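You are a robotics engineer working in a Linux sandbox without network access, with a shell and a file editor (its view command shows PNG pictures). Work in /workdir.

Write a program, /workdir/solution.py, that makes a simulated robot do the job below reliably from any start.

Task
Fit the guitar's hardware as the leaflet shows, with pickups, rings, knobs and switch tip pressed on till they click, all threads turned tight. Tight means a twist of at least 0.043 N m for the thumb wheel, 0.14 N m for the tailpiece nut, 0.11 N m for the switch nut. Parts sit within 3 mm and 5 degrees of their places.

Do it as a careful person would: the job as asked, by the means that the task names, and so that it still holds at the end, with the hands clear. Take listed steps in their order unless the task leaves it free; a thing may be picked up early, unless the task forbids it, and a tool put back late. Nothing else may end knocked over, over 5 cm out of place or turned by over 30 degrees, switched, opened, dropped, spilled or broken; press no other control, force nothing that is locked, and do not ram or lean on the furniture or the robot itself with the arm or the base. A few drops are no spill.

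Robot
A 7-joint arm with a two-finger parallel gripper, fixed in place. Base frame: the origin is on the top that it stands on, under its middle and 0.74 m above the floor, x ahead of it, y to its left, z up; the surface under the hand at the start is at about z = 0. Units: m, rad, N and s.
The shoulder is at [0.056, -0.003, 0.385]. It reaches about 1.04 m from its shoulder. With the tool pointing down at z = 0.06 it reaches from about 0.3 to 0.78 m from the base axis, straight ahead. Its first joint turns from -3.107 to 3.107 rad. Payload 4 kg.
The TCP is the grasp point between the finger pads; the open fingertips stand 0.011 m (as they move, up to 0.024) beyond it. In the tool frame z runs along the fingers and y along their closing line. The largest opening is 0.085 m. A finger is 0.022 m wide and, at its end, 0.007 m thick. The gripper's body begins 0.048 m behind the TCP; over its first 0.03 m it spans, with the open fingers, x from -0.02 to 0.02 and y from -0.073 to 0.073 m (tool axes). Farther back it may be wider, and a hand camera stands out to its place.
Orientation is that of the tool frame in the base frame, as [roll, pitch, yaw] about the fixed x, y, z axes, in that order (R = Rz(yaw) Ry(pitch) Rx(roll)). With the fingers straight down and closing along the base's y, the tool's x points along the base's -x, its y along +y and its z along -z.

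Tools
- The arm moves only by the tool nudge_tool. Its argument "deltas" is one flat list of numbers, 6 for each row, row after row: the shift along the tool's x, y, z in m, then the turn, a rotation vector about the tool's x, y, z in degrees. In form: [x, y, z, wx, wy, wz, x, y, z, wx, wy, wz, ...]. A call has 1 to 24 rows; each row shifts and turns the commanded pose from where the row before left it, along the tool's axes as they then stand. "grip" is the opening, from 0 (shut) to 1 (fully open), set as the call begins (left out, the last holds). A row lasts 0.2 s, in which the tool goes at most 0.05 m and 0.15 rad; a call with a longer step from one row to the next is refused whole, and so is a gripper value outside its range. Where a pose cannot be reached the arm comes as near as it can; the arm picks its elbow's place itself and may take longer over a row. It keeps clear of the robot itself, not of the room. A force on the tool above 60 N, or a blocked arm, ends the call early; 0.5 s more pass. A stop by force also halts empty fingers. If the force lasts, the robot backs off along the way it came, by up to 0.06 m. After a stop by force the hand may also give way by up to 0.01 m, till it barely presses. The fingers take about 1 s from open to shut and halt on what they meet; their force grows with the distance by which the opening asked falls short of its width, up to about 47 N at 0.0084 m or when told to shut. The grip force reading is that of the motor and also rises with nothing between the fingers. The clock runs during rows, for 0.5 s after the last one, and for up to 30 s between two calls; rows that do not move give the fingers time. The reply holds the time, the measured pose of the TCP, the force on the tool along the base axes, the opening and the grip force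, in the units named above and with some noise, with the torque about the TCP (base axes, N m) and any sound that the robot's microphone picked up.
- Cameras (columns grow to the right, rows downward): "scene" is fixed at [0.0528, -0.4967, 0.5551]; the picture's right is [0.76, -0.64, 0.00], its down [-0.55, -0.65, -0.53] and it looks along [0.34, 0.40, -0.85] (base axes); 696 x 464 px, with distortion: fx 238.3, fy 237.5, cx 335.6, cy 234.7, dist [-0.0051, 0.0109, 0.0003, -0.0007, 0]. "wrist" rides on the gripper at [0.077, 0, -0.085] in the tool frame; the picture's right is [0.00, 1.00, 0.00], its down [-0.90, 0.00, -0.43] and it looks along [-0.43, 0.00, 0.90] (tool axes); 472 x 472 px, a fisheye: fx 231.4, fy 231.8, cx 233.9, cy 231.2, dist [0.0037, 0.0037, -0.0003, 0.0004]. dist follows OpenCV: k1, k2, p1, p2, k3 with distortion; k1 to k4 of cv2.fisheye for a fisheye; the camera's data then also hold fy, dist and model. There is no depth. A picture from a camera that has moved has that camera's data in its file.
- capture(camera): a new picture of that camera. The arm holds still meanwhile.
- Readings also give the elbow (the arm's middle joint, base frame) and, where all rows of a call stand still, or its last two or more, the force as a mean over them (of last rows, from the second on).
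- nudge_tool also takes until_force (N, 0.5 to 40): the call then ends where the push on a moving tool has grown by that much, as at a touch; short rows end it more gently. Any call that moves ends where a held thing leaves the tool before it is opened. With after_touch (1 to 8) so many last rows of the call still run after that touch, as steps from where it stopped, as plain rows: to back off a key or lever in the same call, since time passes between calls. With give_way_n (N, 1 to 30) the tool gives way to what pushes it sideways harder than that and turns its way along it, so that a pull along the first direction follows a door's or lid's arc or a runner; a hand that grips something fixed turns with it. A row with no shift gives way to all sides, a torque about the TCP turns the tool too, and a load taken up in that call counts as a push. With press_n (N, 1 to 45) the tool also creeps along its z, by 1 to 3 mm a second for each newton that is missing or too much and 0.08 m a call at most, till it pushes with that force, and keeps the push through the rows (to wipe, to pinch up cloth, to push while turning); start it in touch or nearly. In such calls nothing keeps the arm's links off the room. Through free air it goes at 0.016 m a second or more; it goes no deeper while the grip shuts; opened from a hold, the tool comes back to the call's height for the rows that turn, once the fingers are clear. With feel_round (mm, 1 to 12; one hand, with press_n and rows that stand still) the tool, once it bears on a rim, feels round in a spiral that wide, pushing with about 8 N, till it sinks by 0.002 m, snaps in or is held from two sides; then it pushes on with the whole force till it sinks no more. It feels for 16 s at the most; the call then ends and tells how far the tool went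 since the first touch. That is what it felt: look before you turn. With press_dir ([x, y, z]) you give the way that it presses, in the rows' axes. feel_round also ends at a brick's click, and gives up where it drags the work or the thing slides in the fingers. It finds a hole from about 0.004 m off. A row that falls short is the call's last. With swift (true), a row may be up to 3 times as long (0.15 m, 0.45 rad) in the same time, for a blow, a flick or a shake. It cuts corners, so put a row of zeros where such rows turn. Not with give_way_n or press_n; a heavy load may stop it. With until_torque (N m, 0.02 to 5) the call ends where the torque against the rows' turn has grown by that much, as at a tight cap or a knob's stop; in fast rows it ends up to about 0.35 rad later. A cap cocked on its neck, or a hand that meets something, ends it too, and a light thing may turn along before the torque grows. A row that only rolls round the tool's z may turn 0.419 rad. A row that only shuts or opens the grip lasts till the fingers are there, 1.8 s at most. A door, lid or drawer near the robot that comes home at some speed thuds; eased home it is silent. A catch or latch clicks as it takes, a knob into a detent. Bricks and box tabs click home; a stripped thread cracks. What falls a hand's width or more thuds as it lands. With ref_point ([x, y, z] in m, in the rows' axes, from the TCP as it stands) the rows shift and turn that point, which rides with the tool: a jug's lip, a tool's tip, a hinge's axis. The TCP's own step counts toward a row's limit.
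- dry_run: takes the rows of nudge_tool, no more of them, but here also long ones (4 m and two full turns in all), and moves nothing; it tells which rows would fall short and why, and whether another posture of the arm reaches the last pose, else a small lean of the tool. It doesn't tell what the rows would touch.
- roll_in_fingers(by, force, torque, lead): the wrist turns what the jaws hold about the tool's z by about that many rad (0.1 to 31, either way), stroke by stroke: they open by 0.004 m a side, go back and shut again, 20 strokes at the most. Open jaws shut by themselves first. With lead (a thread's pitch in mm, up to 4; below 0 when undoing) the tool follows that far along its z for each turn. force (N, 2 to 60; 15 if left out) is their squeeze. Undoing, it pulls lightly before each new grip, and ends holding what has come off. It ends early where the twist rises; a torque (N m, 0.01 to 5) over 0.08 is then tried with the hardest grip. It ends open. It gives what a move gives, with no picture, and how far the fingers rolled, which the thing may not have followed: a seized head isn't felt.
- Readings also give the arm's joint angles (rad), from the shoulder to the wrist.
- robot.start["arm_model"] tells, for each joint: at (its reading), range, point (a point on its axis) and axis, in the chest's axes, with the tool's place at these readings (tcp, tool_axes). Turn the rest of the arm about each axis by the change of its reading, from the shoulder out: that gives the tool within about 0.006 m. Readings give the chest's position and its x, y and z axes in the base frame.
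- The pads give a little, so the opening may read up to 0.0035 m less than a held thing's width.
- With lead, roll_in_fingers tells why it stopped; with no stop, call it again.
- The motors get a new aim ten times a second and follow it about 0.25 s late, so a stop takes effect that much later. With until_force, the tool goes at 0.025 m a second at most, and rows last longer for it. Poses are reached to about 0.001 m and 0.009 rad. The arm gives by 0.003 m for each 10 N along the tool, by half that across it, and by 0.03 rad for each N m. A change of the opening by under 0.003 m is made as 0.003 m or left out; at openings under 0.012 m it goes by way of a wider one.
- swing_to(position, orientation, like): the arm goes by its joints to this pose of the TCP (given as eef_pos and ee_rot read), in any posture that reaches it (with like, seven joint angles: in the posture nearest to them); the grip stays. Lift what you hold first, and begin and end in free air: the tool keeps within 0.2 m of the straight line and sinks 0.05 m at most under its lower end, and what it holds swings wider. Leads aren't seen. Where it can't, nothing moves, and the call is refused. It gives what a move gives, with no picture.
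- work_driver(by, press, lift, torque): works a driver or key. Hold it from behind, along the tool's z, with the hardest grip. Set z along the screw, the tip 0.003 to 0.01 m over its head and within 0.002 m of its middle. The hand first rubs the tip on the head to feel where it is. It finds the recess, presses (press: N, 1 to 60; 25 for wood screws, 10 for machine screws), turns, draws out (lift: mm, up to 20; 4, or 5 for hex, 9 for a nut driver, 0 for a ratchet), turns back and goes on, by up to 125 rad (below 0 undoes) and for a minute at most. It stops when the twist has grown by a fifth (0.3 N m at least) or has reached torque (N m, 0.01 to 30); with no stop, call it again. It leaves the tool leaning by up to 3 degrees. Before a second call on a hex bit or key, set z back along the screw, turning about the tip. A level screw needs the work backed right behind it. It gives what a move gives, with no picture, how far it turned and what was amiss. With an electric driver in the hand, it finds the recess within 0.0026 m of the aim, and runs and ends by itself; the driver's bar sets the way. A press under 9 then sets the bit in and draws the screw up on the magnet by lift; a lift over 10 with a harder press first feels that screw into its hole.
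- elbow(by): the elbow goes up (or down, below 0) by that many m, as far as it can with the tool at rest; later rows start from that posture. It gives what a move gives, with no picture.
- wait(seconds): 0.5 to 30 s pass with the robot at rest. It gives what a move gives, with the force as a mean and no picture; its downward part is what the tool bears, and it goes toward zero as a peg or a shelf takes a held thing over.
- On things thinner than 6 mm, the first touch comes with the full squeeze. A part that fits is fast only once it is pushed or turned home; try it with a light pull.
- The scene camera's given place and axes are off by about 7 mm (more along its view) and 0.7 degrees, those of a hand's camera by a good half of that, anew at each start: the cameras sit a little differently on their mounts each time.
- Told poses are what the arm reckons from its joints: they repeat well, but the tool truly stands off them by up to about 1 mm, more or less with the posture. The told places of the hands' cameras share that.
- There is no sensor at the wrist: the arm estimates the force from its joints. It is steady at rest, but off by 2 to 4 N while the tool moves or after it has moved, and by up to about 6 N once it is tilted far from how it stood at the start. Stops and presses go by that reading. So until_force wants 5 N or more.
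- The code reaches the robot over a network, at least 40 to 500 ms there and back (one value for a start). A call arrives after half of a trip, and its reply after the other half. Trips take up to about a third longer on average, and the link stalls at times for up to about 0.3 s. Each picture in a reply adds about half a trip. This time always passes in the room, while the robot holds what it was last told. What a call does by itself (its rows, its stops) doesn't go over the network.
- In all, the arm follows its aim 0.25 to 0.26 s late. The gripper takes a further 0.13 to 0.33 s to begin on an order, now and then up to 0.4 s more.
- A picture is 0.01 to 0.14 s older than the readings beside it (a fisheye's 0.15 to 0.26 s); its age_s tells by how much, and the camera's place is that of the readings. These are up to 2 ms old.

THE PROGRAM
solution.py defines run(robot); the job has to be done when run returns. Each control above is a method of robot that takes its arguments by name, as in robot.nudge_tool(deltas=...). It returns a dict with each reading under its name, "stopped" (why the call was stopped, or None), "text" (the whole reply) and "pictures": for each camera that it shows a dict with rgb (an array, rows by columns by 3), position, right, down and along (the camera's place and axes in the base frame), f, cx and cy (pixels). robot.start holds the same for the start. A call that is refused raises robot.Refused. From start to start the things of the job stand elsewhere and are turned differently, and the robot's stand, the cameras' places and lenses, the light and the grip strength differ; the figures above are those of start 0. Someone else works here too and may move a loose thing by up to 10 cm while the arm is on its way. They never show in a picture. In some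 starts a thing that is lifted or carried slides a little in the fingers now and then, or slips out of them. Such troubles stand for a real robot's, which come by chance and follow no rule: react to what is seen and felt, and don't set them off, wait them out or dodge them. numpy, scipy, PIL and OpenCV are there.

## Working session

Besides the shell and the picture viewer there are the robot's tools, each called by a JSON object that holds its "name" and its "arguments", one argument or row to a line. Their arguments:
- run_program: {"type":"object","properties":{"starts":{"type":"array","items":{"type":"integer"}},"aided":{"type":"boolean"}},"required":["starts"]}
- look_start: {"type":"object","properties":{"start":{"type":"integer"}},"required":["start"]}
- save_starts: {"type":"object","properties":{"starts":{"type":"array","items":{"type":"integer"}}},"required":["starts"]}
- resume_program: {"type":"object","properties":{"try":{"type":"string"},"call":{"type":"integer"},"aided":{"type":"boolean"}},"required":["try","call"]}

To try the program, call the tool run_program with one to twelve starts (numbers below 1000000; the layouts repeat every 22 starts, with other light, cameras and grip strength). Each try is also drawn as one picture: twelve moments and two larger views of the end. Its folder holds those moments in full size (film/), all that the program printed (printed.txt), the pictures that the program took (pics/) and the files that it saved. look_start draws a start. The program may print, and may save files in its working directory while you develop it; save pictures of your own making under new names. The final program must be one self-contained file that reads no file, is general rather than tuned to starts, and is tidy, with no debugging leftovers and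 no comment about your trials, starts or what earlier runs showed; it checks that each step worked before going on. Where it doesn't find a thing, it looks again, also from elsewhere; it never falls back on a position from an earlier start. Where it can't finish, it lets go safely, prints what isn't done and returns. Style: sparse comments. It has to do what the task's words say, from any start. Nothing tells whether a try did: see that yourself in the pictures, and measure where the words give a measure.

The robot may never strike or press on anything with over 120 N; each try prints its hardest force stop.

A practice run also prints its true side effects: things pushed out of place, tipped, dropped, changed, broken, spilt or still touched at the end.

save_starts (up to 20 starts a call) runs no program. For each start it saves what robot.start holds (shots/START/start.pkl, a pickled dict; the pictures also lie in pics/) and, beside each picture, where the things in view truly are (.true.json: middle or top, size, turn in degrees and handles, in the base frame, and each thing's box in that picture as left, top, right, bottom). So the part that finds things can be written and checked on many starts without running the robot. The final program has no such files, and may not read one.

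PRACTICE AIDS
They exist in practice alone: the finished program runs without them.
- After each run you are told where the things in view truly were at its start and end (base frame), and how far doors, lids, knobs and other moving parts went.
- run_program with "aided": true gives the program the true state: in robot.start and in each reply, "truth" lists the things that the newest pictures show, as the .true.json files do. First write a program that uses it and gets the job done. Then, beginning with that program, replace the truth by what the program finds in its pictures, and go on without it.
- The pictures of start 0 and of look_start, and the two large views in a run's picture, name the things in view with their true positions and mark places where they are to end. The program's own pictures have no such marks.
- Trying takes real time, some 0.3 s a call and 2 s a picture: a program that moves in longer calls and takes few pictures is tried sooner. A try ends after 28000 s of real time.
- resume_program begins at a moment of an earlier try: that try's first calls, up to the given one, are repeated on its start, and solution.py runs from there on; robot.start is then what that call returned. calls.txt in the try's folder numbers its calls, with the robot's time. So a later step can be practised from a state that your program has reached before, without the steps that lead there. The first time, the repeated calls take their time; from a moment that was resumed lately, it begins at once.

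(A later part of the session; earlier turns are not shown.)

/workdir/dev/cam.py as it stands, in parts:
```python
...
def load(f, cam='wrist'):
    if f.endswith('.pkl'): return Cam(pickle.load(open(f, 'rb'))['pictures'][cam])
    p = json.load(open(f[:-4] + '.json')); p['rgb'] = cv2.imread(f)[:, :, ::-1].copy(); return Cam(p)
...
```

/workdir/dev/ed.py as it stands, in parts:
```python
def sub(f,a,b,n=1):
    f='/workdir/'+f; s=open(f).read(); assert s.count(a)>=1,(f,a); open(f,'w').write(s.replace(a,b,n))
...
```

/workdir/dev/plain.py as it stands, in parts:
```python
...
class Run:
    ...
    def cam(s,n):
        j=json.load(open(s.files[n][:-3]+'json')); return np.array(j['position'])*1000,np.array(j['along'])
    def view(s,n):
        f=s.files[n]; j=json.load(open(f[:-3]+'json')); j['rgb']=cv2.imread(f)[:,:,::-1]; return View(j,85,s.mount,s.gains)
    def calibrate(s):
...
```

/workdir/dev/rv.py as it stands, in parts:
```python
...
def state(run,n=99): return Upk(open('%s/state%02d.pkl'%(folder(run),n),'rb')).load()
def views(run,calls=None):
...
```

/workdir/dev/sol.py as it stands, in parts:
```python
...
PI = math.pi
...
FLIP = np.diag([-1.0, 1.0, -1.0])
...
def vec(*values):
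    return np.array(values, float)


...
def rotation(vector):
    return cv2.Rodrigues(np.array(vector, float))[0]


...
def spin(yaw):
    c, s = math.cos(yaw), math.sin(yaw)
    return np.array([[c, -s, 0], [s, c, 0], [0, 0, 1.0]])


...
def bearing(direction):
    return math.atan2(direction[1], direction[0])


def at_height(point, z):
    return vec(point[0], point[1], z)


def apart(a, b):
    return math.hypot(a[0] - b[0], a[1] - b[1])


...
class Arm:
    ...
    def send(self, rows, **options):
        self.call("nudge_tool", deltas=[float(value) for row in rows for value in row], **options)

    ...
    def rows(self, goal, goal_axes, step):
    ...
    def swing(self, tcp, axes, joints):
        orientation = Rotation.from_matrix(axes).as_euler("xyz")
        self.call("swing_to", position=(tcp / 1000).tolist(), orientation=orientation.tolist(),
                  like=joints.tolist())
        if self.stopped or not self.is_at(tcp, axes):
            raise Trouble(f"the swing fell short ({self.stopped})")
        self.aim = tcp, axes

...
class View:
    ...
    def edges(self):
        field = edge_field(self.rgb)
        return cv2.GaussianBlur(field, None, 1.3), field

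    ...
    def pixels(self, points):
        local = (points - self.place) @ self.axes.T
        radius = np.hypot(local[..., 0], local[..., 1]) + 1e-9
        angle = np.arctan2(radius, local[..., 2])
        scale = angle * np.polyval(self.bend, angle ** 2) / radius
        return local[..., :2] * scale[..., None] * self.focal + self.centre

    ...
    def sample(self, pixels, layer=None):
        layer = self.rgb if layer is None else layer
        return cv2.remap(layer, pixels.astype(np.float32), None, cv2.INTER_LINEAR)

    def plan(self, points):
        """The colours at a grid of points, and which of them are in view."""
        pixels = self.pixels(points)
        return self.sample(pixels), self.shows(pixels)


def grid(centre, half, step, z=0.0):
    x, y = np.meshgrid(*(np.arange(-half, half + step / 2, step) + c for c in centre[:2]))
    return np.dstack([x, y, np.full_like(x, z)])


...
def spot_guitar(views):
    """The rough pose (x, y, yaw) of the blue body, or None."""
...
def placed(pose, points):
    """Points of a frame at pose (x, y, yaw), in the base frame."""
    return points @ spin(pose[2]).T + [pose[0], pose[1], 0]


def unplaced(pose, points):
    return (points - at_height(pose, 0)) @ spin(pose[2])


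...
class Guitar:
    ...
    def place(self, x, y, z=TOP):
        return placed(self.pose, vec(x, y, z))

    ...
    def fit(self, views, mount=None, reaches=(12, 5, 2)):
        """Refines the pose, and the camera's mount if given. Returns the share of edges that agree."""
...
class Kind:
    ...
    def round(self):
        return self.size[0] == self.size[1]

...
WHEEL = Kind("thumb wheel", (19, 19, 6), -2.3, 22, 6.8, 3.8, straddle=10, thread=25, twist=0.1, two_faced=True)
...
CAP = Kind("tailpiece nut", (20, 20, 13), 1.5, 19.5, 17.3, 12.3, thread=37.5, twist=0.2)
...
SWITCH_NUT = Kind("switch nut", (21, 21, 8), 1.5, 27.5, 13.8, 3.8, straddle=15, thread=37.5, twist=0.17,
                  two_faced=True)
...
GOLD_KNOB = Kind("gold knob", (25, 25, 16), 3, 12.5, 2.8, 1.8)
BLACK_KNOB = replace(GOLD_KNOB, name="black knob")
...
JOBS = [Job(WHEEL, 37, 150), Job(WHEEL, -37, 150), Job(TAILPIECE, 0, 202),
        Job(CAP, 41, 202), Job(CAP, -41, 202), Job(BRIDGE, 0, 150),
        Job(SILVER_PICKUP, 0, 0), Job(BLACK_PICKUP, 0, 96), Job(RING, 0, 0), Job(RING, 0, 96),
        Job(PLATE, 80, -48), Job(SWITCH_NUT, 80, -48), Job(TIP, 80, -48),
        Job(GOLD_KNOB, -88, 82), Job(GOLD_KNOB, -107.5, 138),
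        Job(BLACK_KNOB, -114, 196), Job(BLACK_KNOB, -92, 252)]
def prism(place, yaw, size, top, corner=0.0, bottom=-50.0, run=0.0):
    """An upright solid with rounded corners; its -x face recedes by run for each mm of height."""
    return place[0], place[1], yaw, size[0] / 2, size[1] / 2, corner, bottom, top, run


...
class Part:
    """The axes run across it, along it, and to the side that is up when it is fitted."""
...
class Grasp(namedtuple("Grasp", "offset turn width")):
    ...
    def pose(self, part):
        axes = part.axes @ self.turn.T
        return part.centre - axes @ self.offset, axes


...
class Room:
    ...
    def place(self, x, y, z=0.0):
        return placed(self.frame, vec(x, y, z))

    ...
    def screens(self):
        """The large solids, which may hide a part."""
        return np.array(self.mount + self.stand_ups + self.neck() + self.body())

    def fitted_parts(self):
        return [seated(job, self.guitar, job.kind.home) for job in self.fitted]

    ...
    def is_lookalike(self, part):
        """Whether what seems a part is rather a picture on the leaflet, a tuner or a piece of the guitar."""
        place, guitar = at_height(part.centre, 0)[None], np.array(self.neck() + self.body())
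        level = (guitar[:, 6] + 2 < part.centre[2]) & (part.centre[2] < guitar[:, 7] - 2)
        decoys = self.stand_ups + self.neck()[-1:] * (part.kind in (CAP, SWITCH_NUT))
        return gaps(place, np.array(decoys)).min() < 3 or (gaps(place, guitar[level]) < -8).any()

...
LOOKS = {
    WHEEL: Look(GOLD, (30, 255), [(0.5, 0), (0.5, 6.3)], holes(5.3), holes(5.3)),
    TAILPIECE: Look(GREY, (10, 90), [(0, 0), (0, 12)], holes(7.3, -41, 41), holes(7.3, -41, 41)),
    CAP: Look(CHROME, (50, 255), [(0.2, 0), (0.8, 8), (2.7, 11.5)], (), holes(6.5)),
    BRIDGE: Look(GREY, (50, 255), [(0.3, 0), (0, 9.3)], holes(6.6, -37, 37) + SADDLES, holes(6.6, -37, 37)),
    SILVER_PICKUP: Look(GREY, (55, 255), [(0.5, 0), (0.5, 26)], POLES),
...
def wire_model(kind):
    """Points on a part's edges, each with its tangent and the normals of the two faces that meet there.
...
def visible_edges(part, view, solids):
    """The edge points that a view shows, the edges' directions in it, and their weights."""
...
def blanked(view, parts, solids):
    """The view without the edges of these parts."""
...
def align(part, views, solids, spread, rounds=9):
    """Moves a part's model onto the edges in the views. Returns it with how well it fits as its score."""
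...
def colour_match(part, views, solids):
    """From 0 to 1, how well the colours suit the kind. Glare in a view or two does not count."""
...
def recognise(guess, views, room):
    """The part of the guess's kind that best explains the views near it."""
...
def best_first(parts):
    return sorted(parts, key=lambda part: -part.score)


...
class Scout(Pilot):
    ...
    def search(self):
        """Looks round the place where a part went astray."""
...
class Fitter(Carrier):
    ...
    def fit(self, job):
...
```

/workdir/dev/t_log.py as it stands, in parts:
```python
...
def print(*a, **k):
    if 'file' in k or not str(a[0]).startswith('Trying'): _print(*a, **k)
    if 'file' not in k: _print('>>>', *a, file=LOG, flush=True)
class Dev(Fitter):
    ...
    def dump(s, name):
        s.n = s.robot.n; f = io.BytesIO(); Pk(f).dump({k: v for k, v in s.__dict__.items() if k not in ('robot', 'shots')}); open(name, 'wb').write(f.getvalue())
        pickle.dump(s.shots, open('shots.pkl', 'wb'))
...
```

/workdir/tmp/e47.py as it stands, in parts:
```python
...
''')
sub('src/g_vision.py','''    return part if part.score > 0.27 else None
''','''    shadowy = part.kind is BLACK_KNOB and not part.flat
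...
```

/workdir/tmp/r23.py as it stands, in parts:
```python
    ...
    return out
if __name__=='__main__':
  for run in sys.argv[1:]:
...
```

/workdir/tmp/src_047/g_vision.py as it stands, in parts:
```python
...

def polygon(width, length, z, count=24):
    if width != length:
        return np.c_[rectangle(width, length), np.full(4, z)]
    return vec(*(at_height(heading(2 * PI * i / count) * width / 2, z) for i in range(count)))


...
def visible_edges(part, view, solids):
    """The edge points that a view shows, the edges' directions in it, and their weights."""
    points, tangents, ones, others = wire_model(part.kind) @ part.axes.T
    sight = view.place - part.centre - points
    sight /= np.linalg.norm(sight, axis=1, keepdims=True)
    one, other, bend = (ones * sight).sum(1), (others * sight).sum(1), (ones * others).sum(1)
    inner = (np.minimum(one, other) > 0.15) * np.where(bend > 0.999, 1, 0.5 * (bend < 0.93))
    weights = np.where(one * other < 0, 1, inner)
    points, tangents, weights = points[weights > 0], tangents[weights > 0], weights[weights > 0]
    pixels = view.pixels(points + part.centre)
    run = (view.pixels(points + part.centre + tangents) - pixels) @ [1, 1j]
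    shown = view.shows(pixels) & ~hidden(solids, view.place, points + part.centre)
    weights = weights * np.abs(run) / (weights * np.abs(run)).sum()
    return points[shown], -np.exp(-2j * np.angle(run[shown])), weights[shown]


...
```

View /workdir/tmp/a.png

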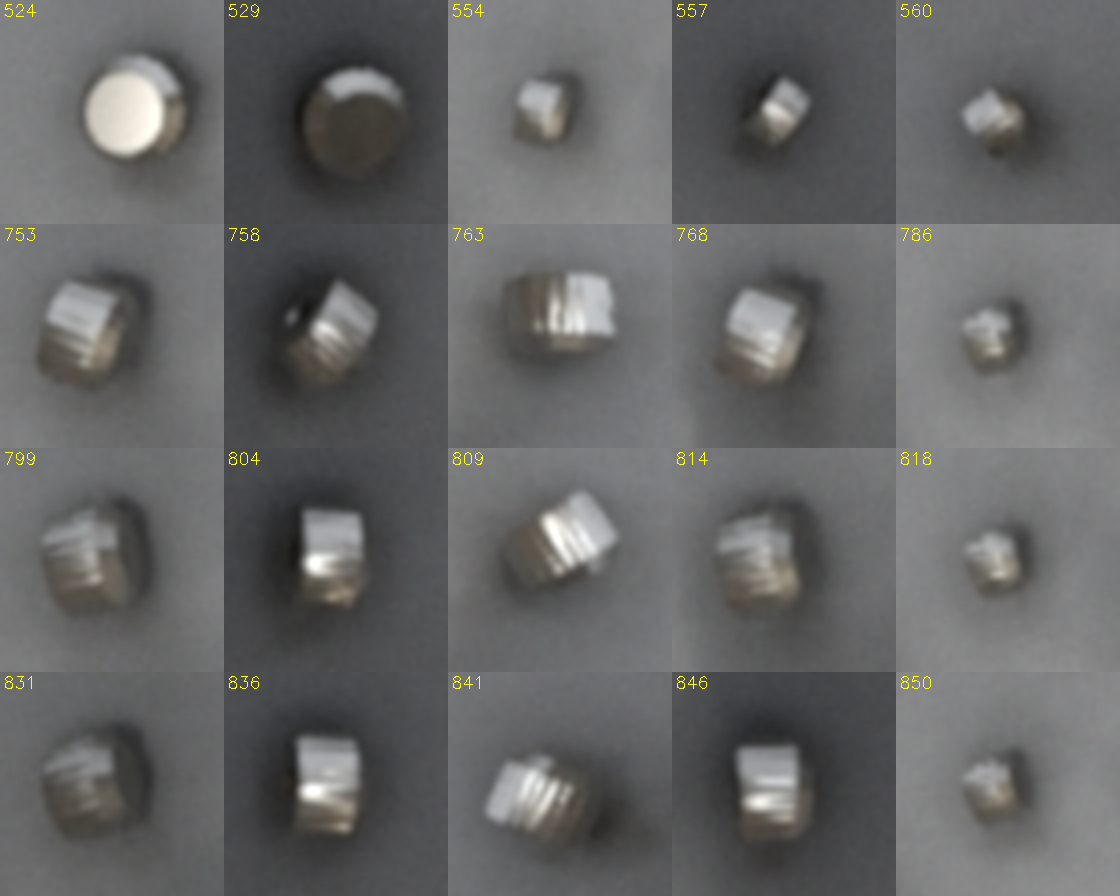

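```bash
cd /workdir && cat > tmp/r30.py <<'EOF'
import sys; sys.path.insert(0,'dev')
from plain import *
np.set_printoptions(precision=2)
r=Run('047_start98').calibrate(); room=r.room; room.fitted=JOBS[:4]
pickle.dump(r.room.frame,open('tmp/c98.pkl','wb'))
for ns in ([753,758,763,768],[799,804,809,814],[831,836,841,846],[863,868,873,878],[895,900,905,910],[1720,1725,1730,1735],[1787,1792,1797,1802]):
    V=[r.view(n) for n in ns]; print(ns)
    for kind in (WHEEL,CAP,SWITCH_NUT,GOLD_KNOB,BLACK_KNOB):
        p=recognise(Part(kind,vec(43,-457,9),np.eye(3),1,True),V,room); cm=colour_match(p,V,room.screens())
        print('  ',kind.name,'%.2f cm %.2f'%(p.score,cm),p.centre,p.axes[:,2])
EOF
python tmp/r30.py
```

```text
[753, 758, 763, 768]
   thumb wheel 0.01 cm 0.03 [  43.84 -460.3     6.88] [0.29 0.28 0.91]
   tailpiece nut 0.33 cm 0.97 [  44.59 -460.09    6.5 ] [-0.  0.  1.]
   switch nut 0.29 cm 0.96 [  45.65 -457.8    11.05] [-0.41 -0.14  0.9 ]
   gold knob 0.01 cm 0.04 [  44.14 -459.66    8.  ] [ 0. -0.  1.]
   black knob 0.31 cm 0.91 [  44.14 -459.66    8.  ] [ 0. -0.  1.]
[799, 804, 809, 814]
   thumb wheel 0.01 cm 0.04 [  46.3  -457.43   10.71] [ 0.24 -0.01  0.97]
   tailpiece nut 0.29 cm 0.92 [  46.09 -457.69   12.36] [-0.22 -0.12  0.97]
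   switch nut 0.28 cm 0.99 [  44.28 -459.42    6.88] [ 0. -0.  1.]
   gold knob 0.01 cm 0.02 [  43.18 -458.32    9.74] [-0.25  0.01  0.97]
   black knob 0.31 cm 0.95 [  43.18 -458.32    9.74] [-0.25  0.01  0.97]
[831, 836, 841, 846]
   thumb wheel 0.01 cm 0.04 [  47.1  -457.39   11.94] [ 0.47 -0.07  0.88]
   tailpiece nut 0.26 cm 0.84 [  46.13 -457.66   12.84] [-0.28 -0.13  0.95]
   switch nut 0.27 cm 0.98 [  45.05 -461.14    8.02] [-0.  0.  1.]
   gold knob 0.01 cm 0.02 [  44.63 -459.18    7.96] [-0.39 -0.12  0.91]
   black knob 0.31 cm 0.95 [  44.63 -459.18    7.96] [-0.39 -0.12  0.91]
[863, 868, 873, 878]
   thumb wheel 0.01 cm 0.04 [  48.03 -457.5    11.7 ] [-0.11 -0.05  0.99]
   tailpiece nut 0.28 cm 0.90 [  46.03 -457.97   12.24] [-0.21 -0.1   0.97]
   switch nut 0.27 cm 0.97 [  46.85 -458.85    8.26] [-0.36 -0.35  0.86]
   gold knob 0.01 cm 0.02 [  46.32 -454.15    8.  ] [0. 0. 1.]
   black knob 0.33 cm 0.97 [  46.32 -454.15    8.  ] [0. 0. 1.]
[895, 900, 905, 910]
   thumb wheel 0.01 cm 0.04 [  46.88 -457.79   12.09] [0.2  0.24 0.95]
   tailpiece nut 0.29 cm 0.98 [  46.26 -460.56    6.5 ] [0. 0. 1.]
   switch nut 0.26 cm 0.96 [  45.25 -459.99   10.89] [ 0.04 -0.24  0.97]
   gold knob 0.01 cm 0.03 [  45.29 -458.96    4.96] [ 0.   -0.17  0.99]
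   black knob 0.31 cm 0.96 [  45.29 -458.96    4.96] [ 0.   -0.17  0.99]
[1720, 1725, 1730, 1735]
   thumb wheel 0.01 cm 0.05 [  48.51 -457.49   11.8 ] [-0.  0.  1.]
   tailpiece nut 0.32 cm 0.98 [  46.66 -460.41    6.5 ] [0. 0. 1.]
   switch nut 0.28 cm 0.96 [  44.56 -459.7     9.32] [ 0.18 -0.08  0.98]
   gold knob 0.01 cm 0.02 [  45.81 -459.33    8.  ] [0. 0. 1.]
   black knob 0.33 cm 1.00 [  45.81 -459.33    8.  ] [0. 0. 1.]
[1787, 1792, 1797, 1802]
   thumb wheel 0.01 cm 0.04 [  46.55 -457.36   10.05] [ 0.19 -0.01  0.98]
   tailpiece nut 0.27 cm 0.90 [  46.1  -458.     11.88] [-0.22 -0.09  0.97]
   switch nut 0.27 cm 0.97 [  45.2  -460.09   10.52] [ 0.01 -0.15  0.99]
   gold knob 0.01 cm 0.02 [  44.86 -456.09    7.56] [0.05 0.23 0.97]
   black knob 0.31 cm 0.94 [  44.86 -456.09    7.56] [0.05 0.23 0.97]
```

```bash
cd /workdir && cat > tmp/r31.py <<'EOF'
import sys; sys.path.insert(0,'dev')
from plain import *
np.set_printoptions(precision=2)
r=Run('047_start98').calibrate(); room=r.room; room.fitted=JOBS[:4]; S=room.screens(); rows=[]
for ns in ([753,758,763,768],[799,804,809,814],[863,868,873,878]):
    V=[r.view(n) for n in ns]
    F=best_first(align(Part(CAP,vec(44,-458,10),spin(y)@rotation([0,PI/2,0])),V,S,(2,2,0,0,0,.15)) for y in np.arange(12)*PI/6)
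    for p in F[:4]: print('%.2f'%p.score,p.centre,p.axes[:,2])
    p=F[0]; ims=[]
    for v in V:
        c=v.pixels(p.centre).round().astype(int); h=24; z=6
        im=cv2.resize(v.rgb[c[1]-h:c[1]+h,c[0]-h:c[0]+h],None,fx=z,fy=z,interpolation=cv2.INTER_CUBIC).clip(0,255).astype(np.uint8)
        for q in v.pixels(p.centre+visible_edges(p,v,S)[0]): cv2.circle(im,((q-c+h+.5)*z).astype(int).tolist(),1,(255,0,0),-1)
        ims.append(im)
    rows.append(np.hstack(ims))
cv2.imwrite('tmp/a.png',np.vstack(rows)[:,:,::-1])
EOF
python tmp/r31.py
```

```text
0.30 [  47.66 -458.92   10.  ] [ 0.86 -0.52  0.  ]
0.30 [  47.62 -458.88   10.  ] [ 0.91 -0.42  0.  ]
0.29 [  45.08 -458.33   10.  ] [-0.83  0.55  0.  ]
0.28 [  45.19 -458.34   10.  ] [-0.84  0.54  0.  ]
0.29 [  45.24 -457.47   10.  ] [-1.   -0.03  0.  ]
0.29 [  47.59 -457.59   10.  ] [1. 0. 0.]
0.29 [  45.37 -457.36   10.  ] [-1.   -0.01  0.  ]
0.28 [  47.75 -457.78   10.  ] [ 1.   -0.08  0.  ]
0.30 [  47.46 -457.74   10.  ] [1.   0.02 0.  ]
0.27 [  45.13 -457.3    10.  ] [-1.   -0.01  0.  ]
0.25 [  48.76 -457.9    10.  ] [ 0.97 -0.25  0.  ]
0.23 [  42.67 -458.3    10.  ] [-0.96 -0.28  0.  ]
```

View /workdir/tmp/a.png

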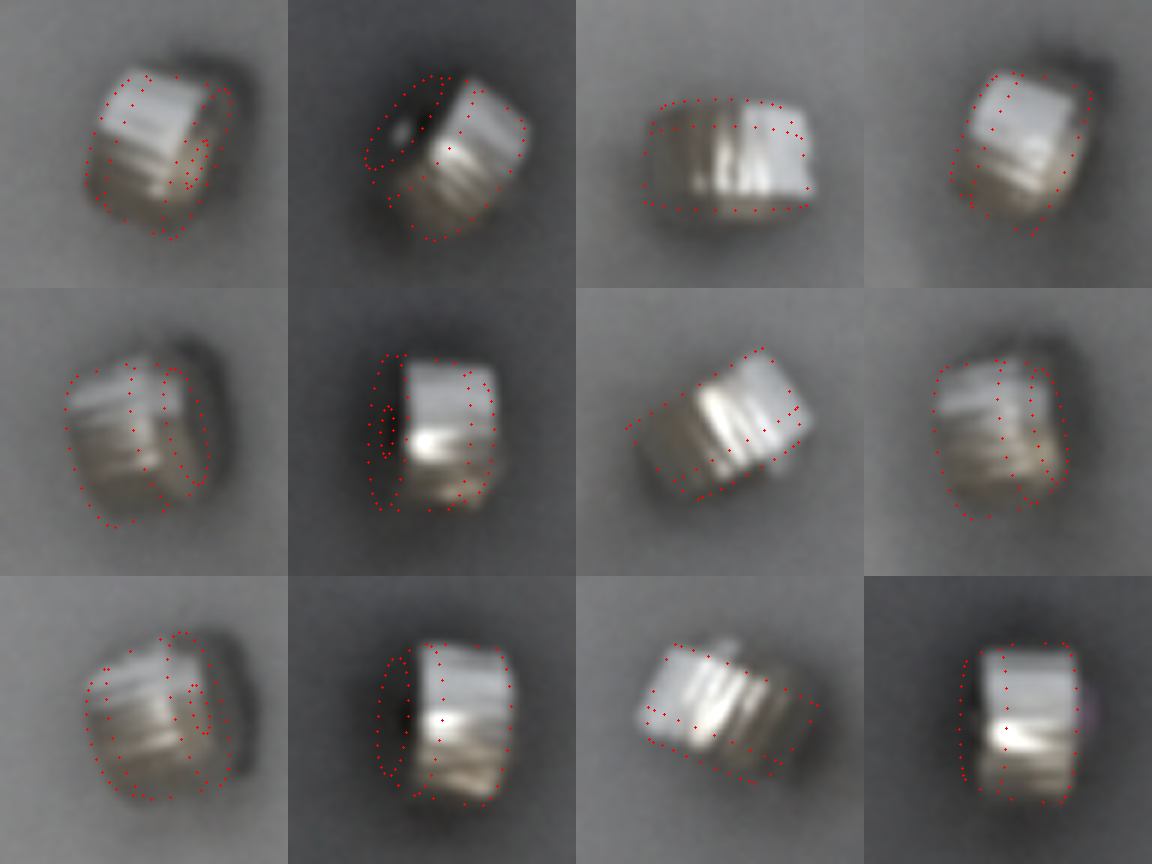

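```bash
cd /workdir && cat > tmp/r32.py <<'EOF'
import sys; sys.path.insert(0,'dev')
from plain import *
r=Run('047_start98').calibrate(); room=r.room; g=room.guitar
grp=[]
for n in r.ns:
    if abs(r.cam(n)[0][2]-289.5)<1.2 and n>700:
        grp.append(n)
        if len(grp)==3:
            V=[r.view(k) for k in grp]; P=np.array([v.place for v in V]); yaw=bearing(P[2]-P[0])-PI/2
            g.pose=vec(*(P[1]-spin(yaw)@vec(0,110,0))[:2],yaw); sh=g.fit(V,reaches=(25,12,5,2))
            if sh<.6:
                g.pose=spot_guitar(V) if spot_guitar(V) is not None else g.pose; sh=g.fit(V,reaches=(25,12,5,2))
            print(grp[0],r.time[grp[0]],'%.2f'%sh,'pivot',unplaced(room.frame,g.place(0,190))[:2]-[0,190],'yaw %.1f'%np.degrees(g.pose[2]-room.frame[2])); grp=[]
EOF
python tmp/r32.py; grep -h "inspect.*-> tailpiece nut.*tilt [1-9]" runs/0[34]*/log.txt | cut -c1-170 | head -40
```

```text
1046 2265.1 0.91 pivot [ 0.5 -0. ] yaw 6.6
1101 2383.4 0.92 pivot [104.5 -16.7] yaw -17.2
1120 2412.7 0.91 pivot [104.5 -16.7] yaw -17.1
1140 2450.9 0.94 pivot [ 96.6 -16.7] yaw -5.7
1159 2479.3 0.92 pivot [ 95.7 -16.7] yaw -6.9
1230 2621.7 0.95 pivot [ 94.9 -18.1] yaw -0.5
1618 3305.1 0.92 pivot [ 93.6 -18.7] yaw -5.3
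2087 4423.7 0.94 pivot [ 86.7 -20.4] yaw 0.3
2106 4451.6 0.92 pivot [ 86.4 -20.7] yaw -0.8
2471 5347.6 0.92 pivot [ 82.4 -19.3] yaw -13.2
2562 5509.6 0.92 pivot [ 67.6 -19.2] yaw 1.2
2581 5538.7 0.94 pivot [ 67.2 -19.4] yaw -0.7
2793 5949.4 0.92 pivot [ 61.9 -18.1] yaw -15.1
2958 6283.1 0.93 pivot [ 54.8 -17.2] yaw -9.3
2977 6313.6 0.92 pivot [ 54.2 -17.3] yaw -10.4
3256 6900.0 0.89 pivot [ 40.5 -17.9] yaw 1.0
3275 6930.7 0.91 pivot [ 39.9 -18. ] yaw -0.7
[1133 2786s] inspect tailpiece nut 0.53 [-215. -401.    8.] t180* -> tailpiece nut 1.00 [-215. -402.    7.] t180* err [ 0.2  0.2 -0.5] dyaw 0 tilt 180
[1892 4308s] inspect tailpiece nut 0.41 [-24. 204.  65.] t164* -> tailpiece nut 1.00 [-24. 204.  62.] t180* err [ 0.9  0.7 -0.5] dyaw 0 tilt 180
```

```bash
cd /workdir && sed -n '1033,1102p' runs/047_start98/calls.txt | grep -v "wait" | tr '\n' ';' | sed 's/ s / /g; s/nudge_tool/n/g; s/swing_to/sw/g'; cat > tmp/r33.py <<'EOF'
import sys; sys.path.insert(0,'dev')
from plain import *
r=Run('047_start98').calibrate(); ims=[]
for n in (1033,1046,1085,1101,1114,1120):
    v=r.view(n); rgb,sh=v.plan(grid((330,-120),340,1.7,20)); im=np.ascontiguousarray((rgb*sh[...,None]).clip(0,255).astype(np.uint8)[::-1]); cv2.putText(im,str(n),(3,16),0,.55,(255,255,0),1); ims.append(im)
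cv2.imwrite('tmp/a.png',np.vstack([np.hstack(ims[:3]),np.hstack(ims[3:])])[:,:,::-1])
EOF
python tmp/r33.py
```

```text
1033 2231.2 capture;1034 2242.8 n;1035 2244.7 sw;1036 2246.5 n;1037 2248.9 n;1038 2250.4 n;1039 2255.2 n;1040 2257.2 n;1041 2259.2 n;1042 2260.0 n;1043 2261.2 n;1044 2263.9 sw;1046 2265.1 capture;1047 2269.7 sw;1049 2270.9 capture;1050 2275.4 sw;1052 2276.6 capture;1053 2281.1 sw;1054 2283.1 n;1056 2284.3 capture;1057 2285.3 n;1058 2289.7 sw;1059 2293.8 sw;1060 2295.8 n;1062 2297.0 capture;1063 2298.1 n;1064 2301.8 sw;1065 2303.8 n;1067 2304.9 capture;1068 2306.0 n;1069 2309.7 sw;1070 2311.7 n;1072 2312.9 capture;1073 2315.9 n;1074 2320.0 sw;1076 2321.3 capture;1077 2323.1 sw;1079 2324.3 capture;1080 2328.7 sw;1082 2329.9 capture;1083 2334.4 sw;1085 2335.6 capture;1086 2346.8 n;1087 2349.9 sw;1088 2351.8 n;1089 2354.2 n;1090 2356.3 n;1091 2361.7 n;1092 2367.3 n;1093 2369.7 n;1094 2371.5 n;1095 2373.5 n;1096 2374.4 n;1097 2375.8 n;1098 2378.9 sw;1099 2382.2 sw;1101 2383.4 capture;1102 2385.9 sw;
```

View /workdir/tmp/a.png

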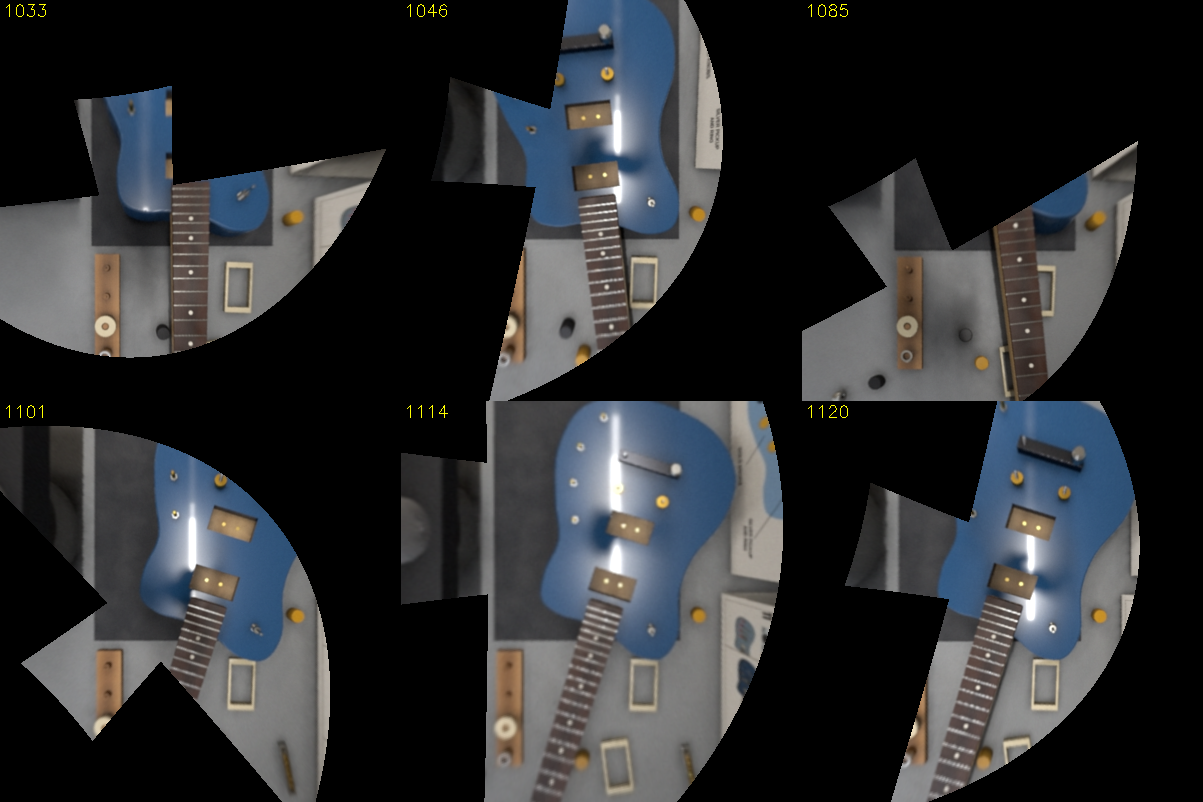

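```bash
cd /workdir && cat > tmp/r34.py <<'EOF'
import re,glob,numpy as np,math
E=[]
for f in sorted(glob.glob('runs/0[234]*/log.txt')):
    cur=np.zeros(3); turn=None
    for l in open(f):
        m=re.search(r'turn by (-?[\d.]+)(?: pull (-?\d+))?',l)
        if m: turn=float(m.group(1)); pull=float(m.group(2) or 0)
        m=re.search(r'register \[(.*?)\]',l)
        if m:
            new=np.array(m.group(1).split(),float)
            piv=lambda p: p[:2]+190*np.array([-math.sin(math.radians(p[2])),math.cos(math.radians(p[2]))])
            if turn is not None and not f.startswith('runs/04'+'2') and 'start20' not in f and 'start86' not in f and 'start42' not in f and not pull:
                E.append((f[5:-8],cur[2],turn,new[2],piv(new)-piv(cur)))
            cur=new; turn=None
hot=[e for e in E if min(e[1],e[1]+e[2])<3<max(e[1],e[1]+e[2])]; cold=[e for e in E if not any(e is h for h in hot)]
for name,G in (('through +3',hot),('other',cold)):
    bad=[e for e in G if np.linalg.norm(e[4])>14 or abs(e[3]-e[1]-e[2])>4]
    print(name,len(G),len(bad))
    for e in bad: print('   ',e[0],'%.1f by %.1f -> %.1f'%e[1:4],e[4].round())
EOF
python tmp/r34.py
```

```text
through +3 167 2
    044_start45 -9.9 by 17.5 -> 9.0 [-18.  -2.]
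    044_start54 -6.9 by 14.5 -> 8.5 [-17.  -1.]
other 196 3
    030_start9 -23.9 by 24.6 -> 0.8 [-20.   6.]
    044_start52 -28.0 by 22.9 -> -3.0 [-26.   6.]
    044_start60 -14.0 by 14.0 -> 1.0 [-17.   1.]
```

```bash
cd /workdir && cat > dev/bench.py <<'EOF'
"""collects the close views of logged inspections of small round parts -> tmp/bench.pkl"""
import sys; sys.path.insert(0,'/workdir/dev')
from rv import *
import re,os
KN={k.name:k for k in LOOKS}; SIM=('thumb wheel','tailpiece nut','switch nut','gold knob','black knob')
TN={'thumb wheel':'thumb wheel','tailpiece nut':'tailpiece nut','switch nut':'switch nut','volume knob':'gold knob','tone knob':'black knob'}
out=[]
for d in sorted(glob.glob('/workdir/runs/030*')+glob.glob('/workdir/runs/04[3-6]*')):
    run=os.path.basename(d)
    if not os.path.exists(d+'/state99.pkl'): continue
    cur=[int(l.split()[0])+1 for l in open(d+'/trace.txt') if 'inspect>' in l and '>look wait' in l]
    shots={s[0]:s[-1] for s in pickle.load(open(d+'/shots.pkl','rb'))}
    st=state(run); frame=st['room'].frame; diff=np.zeros(3); job=0
    for l in open(d+'/log.txt'):
        m=re.search(r'JOB (\d+)',l)
        if m: job=int(m.group(1))
        m=re.search(r'register \[(.*?)\]',l)
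        if m: diff=np.array(m.group(1).split(),float)/[1,1,57.3]
        m=re.match(r'\[(\d+) \d+s\] inspect (.*?) ([\d.]+) \[(.*?)\] t(\d+)(\*?) ->',l)
        if m and m.group(2) in SIM:
            n=int(m.group(1)); tum=bool(m.group(6)); calls=[c for c in cur if n-32<c<=n][-3-tum:]
            if len(calls)<3: continue
            p=placed(frame,vec(*map(float,m.group(4).split())))
            T=[t for c in calls for t in shots.get(c,[]) if t['name'] in TN]
            t=min(T,key=lambda t: apart(np.array(t['centre'])*1000,p),default=None)
            if t and apart(np.array(t['centre'])*1000,p)>14: t=None
            out.append(dict(run=run,n=n,job=job,kind=m.group(2),p=p,tilt=int(m.group(5)),tum=tum,calls=calls,pose=frame+diff,true=t and (TN[t['name']],np.array(t['centre'])*1000,t['tilt'])))
pickle.dump(out,open('/workdir/tmp/bench.pkl','wb'))
import collections
C=collections.Counter((c['kind'],c['tum'],c['true'] and (c['true'][0]==c['kind'],int(round(c['true'][2]/45)*45))) for c in out)
for k,v in sorted(C.items(),key=str): print(k,v)
EOF
python dev/bench.py
```

```text
('black knob', False, (True, 0)) 55
('black knob', False, None) 12
('black knob', True, (True, 0)) 23
('black knob', True, (True, 180)) 5
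('black knob', True, (True, 90)) 5
('black knob', True, None) 57
('gold knob', False, (True, 0)) 73
('gold knob', False, None) 5
('gold knob', True, (True, 0)) 21
('gold knob', True, (True, 180)) 6
('gold knob', True, (True, 45)) 2
('gold knob', True, (True, 90)) 12
('gold knob', True, None) 4
('switch nut', False, (True, 0)) 33
('switch nut', False, (True, 45)) 1
('switch nut', False, None) 1
('switch nut', True, (True, 0)) 18
('switch nut', True, (True, 180)) 1
('switch nut', True, (True, 90)) 6
('switch nut', True, None) 22
('tailpiece nut', False, (True, 0)) 60
('tailpiece nut', False, None) 39
('tailpiece nut', True, (True, 0)) 31
('tailpiece nut', True, (True, 180)) 2
('tailpiece nut', True, (True, 90)) 2
('tailpiece nut', True, None) 51
('thumb wheel', False, (True, 0)) 75
('thumb wheel', False, (True, 45)) 10
('thumb wheel', False, None) 1
('thumb wheel', True, (True, 0)) 32
('thumb wheel', True, (True, 135)) 2
('thumb wheel', True, (True, 180)) 87
('thumb wheel', True, (True, 90)) 6
('thumb wheel', True, None) 62
```

```bash
cd /workdir && cat > dev/bench2.py <<'EOF'
"""python bench2.py TAG PART  -> tmp/bench_TAG_PART.pkl"""
import sys; sys.path.insert(0,'/workdir/dev')
from rv import *
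import plain,time,os
KN={k.name:k for k in LOOKS}
def cases():
    B=pickle.load(open('/workdir/tmp/bench.pkl','rb')); rng=np.random.default_rng(0); out=[]
    for c in B:
        t=c['true']; grey=c['kind'] in ('tailpiece nut','switch nut','black knob')
        p=(.5 if grey else .2)*(1 if c['tum'] else .4) if not t else 1 if 30<t[2]<160 else (1 if grey else .1) if t[2]>=160 else (.35 if grey else .12)*(1 if c['tum'] else .5)
        if rng.random()<p: out.append(c)
    for ns in ([753,758,763,768],[799,804,809,814],[831,836,841,846],[863,868,873,878],[895,900,905,910],[1720,1725,1730,1735],[1787,1792,1797,1802]):
        out.append(dict(run='047_start98',n=ns[0],kind='tailpiece nut',p=vec(43,-457,9),tilt=0,tum=True,calls=ns,true=('tailpiece nut',vec(44.5,-457.6,10),90)))
    return out
P={}
def load(c):
    if c['run'].startswith('047'):
        if c['run'] not in P: P[c['run']]=plain.Run(c['run']).calibrate(); P[c['run']].room.fitted=JOBS[:4]
        r=P[c['run']]; return [r.view(n) for n in c['calls']],r.room
    room=state(c['run'],c['job'])['room']; room.guitar.pose=c['pose']
    return list(views(c['run'],set(c['calls'])).values()),room
def guess(c): return Part(KN[c['kind']],c['p'],rotation([0,np.radians(c['tilt']),0]),1,c['tum'])
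if __name__=='__main__':
    tag,part=sys.argv[1],int(sys.argv[2]); res=[]
    for i,c in list(enumerate(cases()))[part::2]:
        V,room=load(c); V=[blanked(v,room.fitted_parts(),room.screens()) for v in V]
        kinds=(WHEEL,GOLD_KNOB) if c['kind'] in ('thumb wheel','gold knob') else (CAP,SWITCH_NUT,BLACK_KNOB); R={}
        for k in kinds:
            p=recognise(replace(guess(c),kind=k),V,room); R[k.name]=(p.score,p.centre,np.degrees(p.tilt),room.is_lookalike(p))
        res.append((i,c,R))
    pickle.dump(res,open(f'/workdir/tmp/bench_{tag}_{part}.pkl','wb'))
EOF
cat > dev/bench3.py <<'EOF'
import sys,pickle,numpy as np,collections
for tag in sys.argv[1:]:
    R=sorted(sum((pickle.load(open(f'/workdir/tmp/bench_{tag}_{p}.pkl','rb')) for p in (0,1)),[]),key=lambda r:r[0]); G=collections.defaultdict(list)
    for i,c,r in R:
        t=c['true']; s,p,tilt,look=r[c['kind']]; other=max(v[0] for k,v in r.items() if k!=c['kind'])
        if t:
            two=c['kind'] in ('thumb wheel','switch nut'); f=(lambda a:min(a,180-a)) if two else (lambda a:a)
            bad='!' if np.linalg.norm(p-t[1])>3 or abs(f(tilt)-f(t[2]))>20 else ''
            G[c['kind'],'side' if 30<t[2]<150 else 'flat'].append((s,'%d%s%s'%(100*s,bad,'<%d'%(100*other) if other>s else '')))
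        elif not look and s>.25: G[c['kind'],'~false'].append((-s,'%d%s'%(100*s,'s' if 60<tilt<120 else '')))
    print('==',tag,len(R))
    for k,v in sorted(G.items()): v.sort(); print(k,len(v),' '.join(x[1] for x in v if k[1]!='flat' or x[0]<.52 or not x[1].isdigit()))
EOF
cat > dev/bench.sh <<'EOF'
cd /workdir; export OMP_NUM_THREADS=1 OPENBLAS_NUM_THREADS=1
python dev/bench2.py $1 0 & python dev/bench2.py $1 1; wait; python dev/bench3.py $1
EOF
time bash dev/bench.sh base
```

```text
== base 200
('black knob', 'flat') 20 21 41 47 48 50
('black knob', 'side') 5 46 60 62 67 68
('black knob', '~false') 8 68 55 33s 28s 27s 27s 27s 26s
('gold knob', 'flat') 6 47 49
('gold knob', 'side') 13 43! 47 47 48 48 48 48 49 49 49 54 56 59
('switch nut', 'flat') 8 37<38
('switch nut', 'side') 6 33<34 33 35<36 37 37 40
('switch nut', '~false') 4 60 48 37s 35s
('tailpiece nut', 'flat') 23 31<32 32<32 33<35 38 40 40 41 42 42 42 43 44 44 45 45 45 46 46 47 48 48 50 50
('tailpiece nut', 'side') 9 26!<31 26!<30 27!<30 28!<32 28!<30 28!<30 29!<30 31!<33 33!
('tailpiece nut', '~false') 3 43 25s 25s
('thumb wheel', 'flat') 14 
('thumb wheel', 'side') 12 37 41 43 44 47 48 49 49 52 52 55 57
('thumb wheel', '~false') 9 62 62 62 62 61 60 60 59 57
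real	1m43.919s
user	3m22.572s
sys	0m1.284s
```

```bash
cd /workdir && cat > tmp/r35.py <<'EOF'
import sys; sys.path.insert(0,'dev')
from bench2 import *
C=[c for c in cases() if c['true'] and c['true'][0]=='tailpiece nut']; rows=[]
sel=[c for c in C if c['true'][2]>30 and not c['run'].startswith('047')]+[c for c in C if c['true'][2]<30][:12:3]
for c in sel:
    V,room=load(c); ims=[]
    for v in V[:4]+V[:1]*(4-len(V)):
        q=v.pixels(c['true'][1]).round().astype(int); h=20; z=4
        ims.append(cv2.resize(v.rgb[q[1]-h:q[1]+h,q[0]-h:q[0]+h],None,fx=z,fy=z,interpolation=cv2.INTER_CUBIC).clip(0,255).astype(np.uint8))
    rows.append(np.hstack(ims)); print(c['run'],c['n'],c['true'])
cv2.imwrite('tmp/a.png',np.hstack([np.vstack(rows[:4]),np.vstack(rows[4:8])])[:,:,::-1])
EOF
python tmp/r35.py
```

```text
030_start15 1133 ('tailpiece nut', array([  90., -431.,    7.]), 180)
030_start15 1193 ('tailpiece nut', array([ -50., -463.,   10.]), 90)
030_start15 1227 ('tailpiece nut', array([ -50., -463.,   10.]), 90)
030_start18 1892 ('tailpiece nut', array([279., 224.,  62.]), 180)
030_start10 1537 ('tailpiece nut', array([  38., -456.,    7.]), 0)
030_start17 1434 ('tailpiece nut', array([ 110., -220.,    7.]), 0)
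043_start22 471 ('tailpiece nut', array([  22., -250.,    7.]), 0)
043_start38 736 ('tailpiece nut', array([ 305., -413.,    7.]), 0)
```

View /workdir/tmp/a.png

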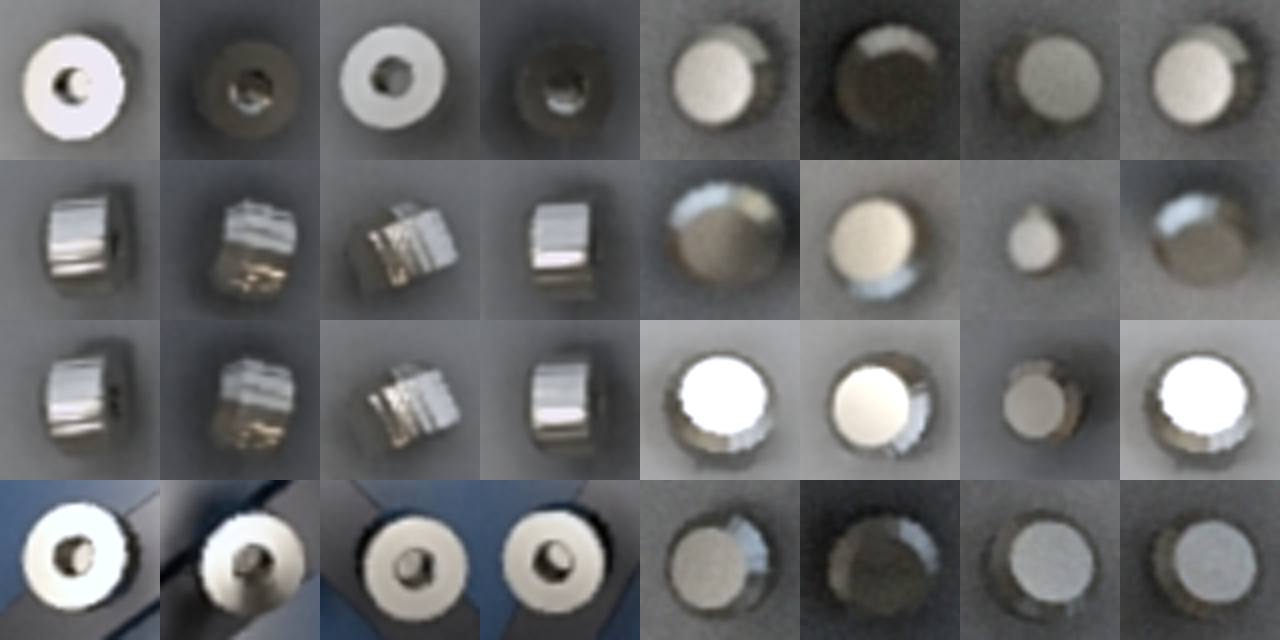

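```bash
cd /workdir && cat > tmp/r36.py <<'EOF'
import sys; sys.path.insert(0,'dev')
from bench2 import *
C=[c for c in cases() if c['true'] and c['true'][0]=='tailpiece nut']; D=[]
none=np.zeros((0,9))
for c in C:
    V,room=load(c); t=c['true']; S=room.screens()
    if 30<t[2]<150:
        if c['run'].startswith('047'): p=Part(CAP,vec(45.2,-457.8,10),spin(PI-.57*(c['n']==753))@rotation([0,PI/2,0]))
        else:
            F=best_first(align(Part(CAP,at_height(t[1],10),spin(y)@rotation([0,PI/2,0])),V,S,(.5,.5,0,0,0,.15)) for y in np.arange(12)*PI/6); print([('%.2f'%p.score,p.centre-t[1],p.axes[:,2]) for p in F[:3]]); continue
        D.append(('side',p,V,(1,1,0,0,0,.05)))
    elif t[1][2]<9: D.append(('flat',Part(CAP,at_height(t[1],6.5),np.eye(3) if t[2]<30 else FLIP),V,(1,1,0,0,0,0)))
far=np.array([prism((9000,9000),0,(1,1),1)])
def score(r):
    LOOKS[CAP]=LOOKS[CAP]._replace(rims=r); wire_model.cache_clear(); R={'side':[],'flat':[]}
    for g,p,V,sp in D: R[g].append(align(p,V,far,sp,6).score)
    return '%.3f (min %.3f) side %.3f'%(np.mean(R['flat']),np.sort(R['flat'])[:4].mean(),np.mean(R['side']))
for r in ([(.2,0),(.8,8),(2.7,11.5)],[(.2,0),(.2,10),(2.5,13)],[(.2,0),(.2,11),(2.5,13)],[(.3,0),(.3,10),(2.7,13)],[(.3,0),(.3,10),(3,13)],[(.5,0),(.5,10),(3,13)],[(.5,0),(.5,11),(3,13)],[(.5,0),(.5,9),(3,13)],[(.5,0),(.5,10),(2.7,12)],[(0,0),(0,10),(3,13)]):
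    print(r,score(r),flush=True)
EOF
python tmp/r36.py
```

```text
[('0.29', array([-0.2,  1.5,  0. ]), array([ 1. , -0.3,  0. ])), ('0.28', array([-0.3,  1.7,  0. ]), array([ 1. , -0.3,  0. ])), ('0.25', array([-2.8,  2.3,  0. ]), array([-1. ,  0.3,  0. ]))]
[('0.28', array([-0. ,  1.2,  0. ]), array([ 0.9, -0.3,  0. ])), ('0.27', array([-0.1,  1.3,  0. ]), array([ 1. , -0.3,  0. ])), ('0.24', array([-2.2,  2.1,  0. ]), array([-0.9,  0.4,  0. ]))]
[(0.2, 0), (0.8, 8), (2.7, 11.5)] 0.467 (min 0.401) side 0.282
[(0.2, 0), (0.2, 10), (2.5, 13)] 0.449 (min 0.399) side 0.327
[(0.2, 0), (0.2, 11), (2.5, 13)] 0.449 (min 0.393) side 0.326
[(0.3, 0), (0.3, 10), (2.7, 13)] 0.458 (min 0.407) side 0.335
[(0.3, 0), (0.3, 10), (3, 13)] 0.461 (min 0.411) side 0.342
[(0.5, 0), (0.5, 10), (3, 13)] 0.447 (min 0.400) side 0.346
[(0.5, 0), (0.5, 11), (3, 13)] 0.434 (min 0.385) side 0.350
[(0.5, 0), (0.5, 9), (3, 13)] 0.471 (min 0.421) side 0.302
[(0.5, 0), (0.5, 10), (2.7, 12)] 0.428 (min 0.382) side 0.351
[(0, 0), (0, 10), (3, 13)] 0.472 (min 0.419) side 0.324
```

```bash
cd /workdir && python - <<'EOF'
import sys; sys.path.insert(0,'dev')
from ed import *
G='src/g_vision.py'
sub(G,'[(0.2, 0), (0.8, 8), (2.7, 11.5)]','[(0.2, 0), (0.2, 10), (3, 13)]')
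sub(G,'''    inner = (np.minimum(one, other) > 0.15) * np.where(bend > 0.999, 1, 0.5 * (bend < 0.93))
''','''    inner = (np.minimum(one, other) > 0.15) * np.select([bend > 0.999, bend < 0.93], [1, 0.5], KNURL.get(part.kind, 0))
''')
sub(G,'''def polygon(''','''KNURL = {CAP: 0.3, SWITCH_NUT: 0.3}


def polygon(''')
EOF
python dev/build.py; bash dev/bench.sh k3 | grep -v "gold\|wheel"; sed -i 's/KNURL = .*/KNURL = {CAP: 0.6, SWITCH_NUT: 0.6}/' src/g_vision.py; python dev/build.py;  bash dev/bench.sh k6 | grep -v "gold\|wheel"
```

```text
== k3 200
('black knob', 'flat') 20 21 41 47 48 50
('black knob', 'side') 5 46 60 62 67 68
('black knob', '~false') 8 68 55 33s 28s 27s 27s 27s 26s
('switch nut', 'flat') 8 35<40
('switch nut', 'side') 6 30 31 32 33 33 34
('switch nut', '~false') 4 58 44 28s 25s
('tailpiece nut', 'flat') 23 25<31 26<33 30<35 31<34 31 32<36 32 32 32<34 32 32 33<33 33 35 35 36 36<40 36 37 38 38 39<39 40
('tailpiece nut', 'side') 9 26<31 26<31 27!<33 27<30 28<30 29!<30 30!<32 31 32!
('tailpiece nut', '~false') 1 33
== k6 200
('black knob', 'flat') 20 21 41 47 48 50
('black knob', 'side') 5 46 60 62 67 68
('black knob', '~false') 8 68 55 33s 28s 27s 27s 27s 26s
('switch nut', 'flat') 8 33<37
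('switch nut', 'side') 6 27<27 30 30<30 30 31 32
('switch nut', '~false') 2 55 42
('tailpiece nut', 'flat') 23 20<30 23<30 23!<30 25<31 25<36 25<28 25<33 26<34 26<31 26<32 26<30 26<27 27<33 27<33 27!<34 28<30 28<38 29<32 30 30<34 31<37 36 37
('tailpiece nut', 'side') 9 23<31 24<31 25<33 26<30 26<30 27<32 27<30 30<30 30
('tailpiece nut', '~false') 1 25
```

```bash
cd /workdir && cp tmp/src_047/g_vision.py src/g_vision.py && python - <<'EOF'
import sys; sys.path.insert(0,'dev')
from ed import *
G='src/g_vision.py'
sub(G,'[(0.2, 0), (0.8, 8), (2.7, 11.5)]','[(0.2, 0), (0.2, 10), (3, 13)]')
EOF
python dev/build.py; bash dev/bench.sh r1 | grep  "tailp"
cat > tmp/r37.py <<'EOF'
import sys; sys.path.insert(0,'dev')
from bench2 import *
import collections
R=sorted(sum((pickle.load(open(f'/workdir/tmp/bench_r1_{p}.pkl','rb')) for p in (0,1)),[]),key=lambda r:r[0]); G=collections.defaultdict(list)
def clutter(part,views):
    out=[]; kind=part.kind
    for side,marks,rim in ((1,LOOKS[kind].marks,LOOKS[kind].rims[-1]),(-1,LOOKS[kind].bores,LOOKS[kind].rims[0])):
        outer=kind.size[0]-2*rim[0]; d=(outer+marks[0][2])/2 if marks else outer/2
        pts=part.centre+polygon(d,d,side*kind.size[2]/2,12)@part.axes.T
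        for v in views:
            s=v.place-part.centre
            if side*part.axes[:,2]@s>.6*np.linalg.norm(s): out.append(np.linalg.norm(v.sample(v.pixels(pts)[None],v.edges[1])[0],axis=1).mean())
    return np.mean(out) if out else -1
for i,c,r in R:
    if c['kind'] in ('thumb wheel','gold knob'): continue
    V,room=load(c); t=c['true']
    for k,(s,p,tilt,look) in r.items():
        if s>.25 and (tilt<5 or tilt>175) and not look:
            ok=t and t[0]==k and abs(t[2]-tilt)<20 or (t and k=='switch nut'==t[0] and t[2]>170)
            G[k,'true' if ok else 'side' if t and 30<t[2]<150 else 'other' if t else 'none'].append(round(100*clutter(Part(KN[k],p,np.eye(3) if tilt<5 else FLIP),V)))
for k,v in sorted(G.items()): print(k,sorted(v))
EOF
python tmp/r37.py
```

```text
('tailpiece nut', 'flat') 23 35 36 40 41 41 42 42 42 42 42 43 43 44 44 44 46 46 47 49 49 50 50 50
('tailpiece nut', 'side') 9 25!<31 25!<30 27!<33 27!<32 28!<30 28!<30 29!<31 31! 36!
('tailpiece nut', '~false') 4 44 25s 25s 25s
('black knob', 'none') [19, 20, 32, 37]
('black knob', 'other') [25, 28, 31, 35, 35, 36, 36, 55]
('black knob', 'side') [37, 40, 47, 51, 53, 54]
('black knob', 'true') [14, 18, 18, 19, 19, 21, 21, 21, 22, 23, 23, 24, 25, 30, 38, 43]
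('switch nut', 'none') [28, 28, 37]
('switch nut', 'other') [18, 24, 24, 32, 36, 38, 38, 39, 39, 40, 40, 41, 41, 42, 42, 44, 45, 45, 46, 46, 49]
('switch nut', 'side') [32, 33, 45]
('switch nut', 'true') [4, 6, 6, 9, 10, 13, 17]
('tailpiece nut', 'none') [15, 26]
('tailpiece nut', 'other') [11, 14, 17, 23, 23, 24, 26, 28, 34, 37]
('tailpiece nut', 'side') [46, 46, 46, 47, 47]
('tailpiece nut', 'true') [5, 8, 9, 9, 11, 15, 15, 17, 18, 18, 19, 20, 21, 21, 22, 24, 24, 25, 26, 26, 27, 27, 35]
```

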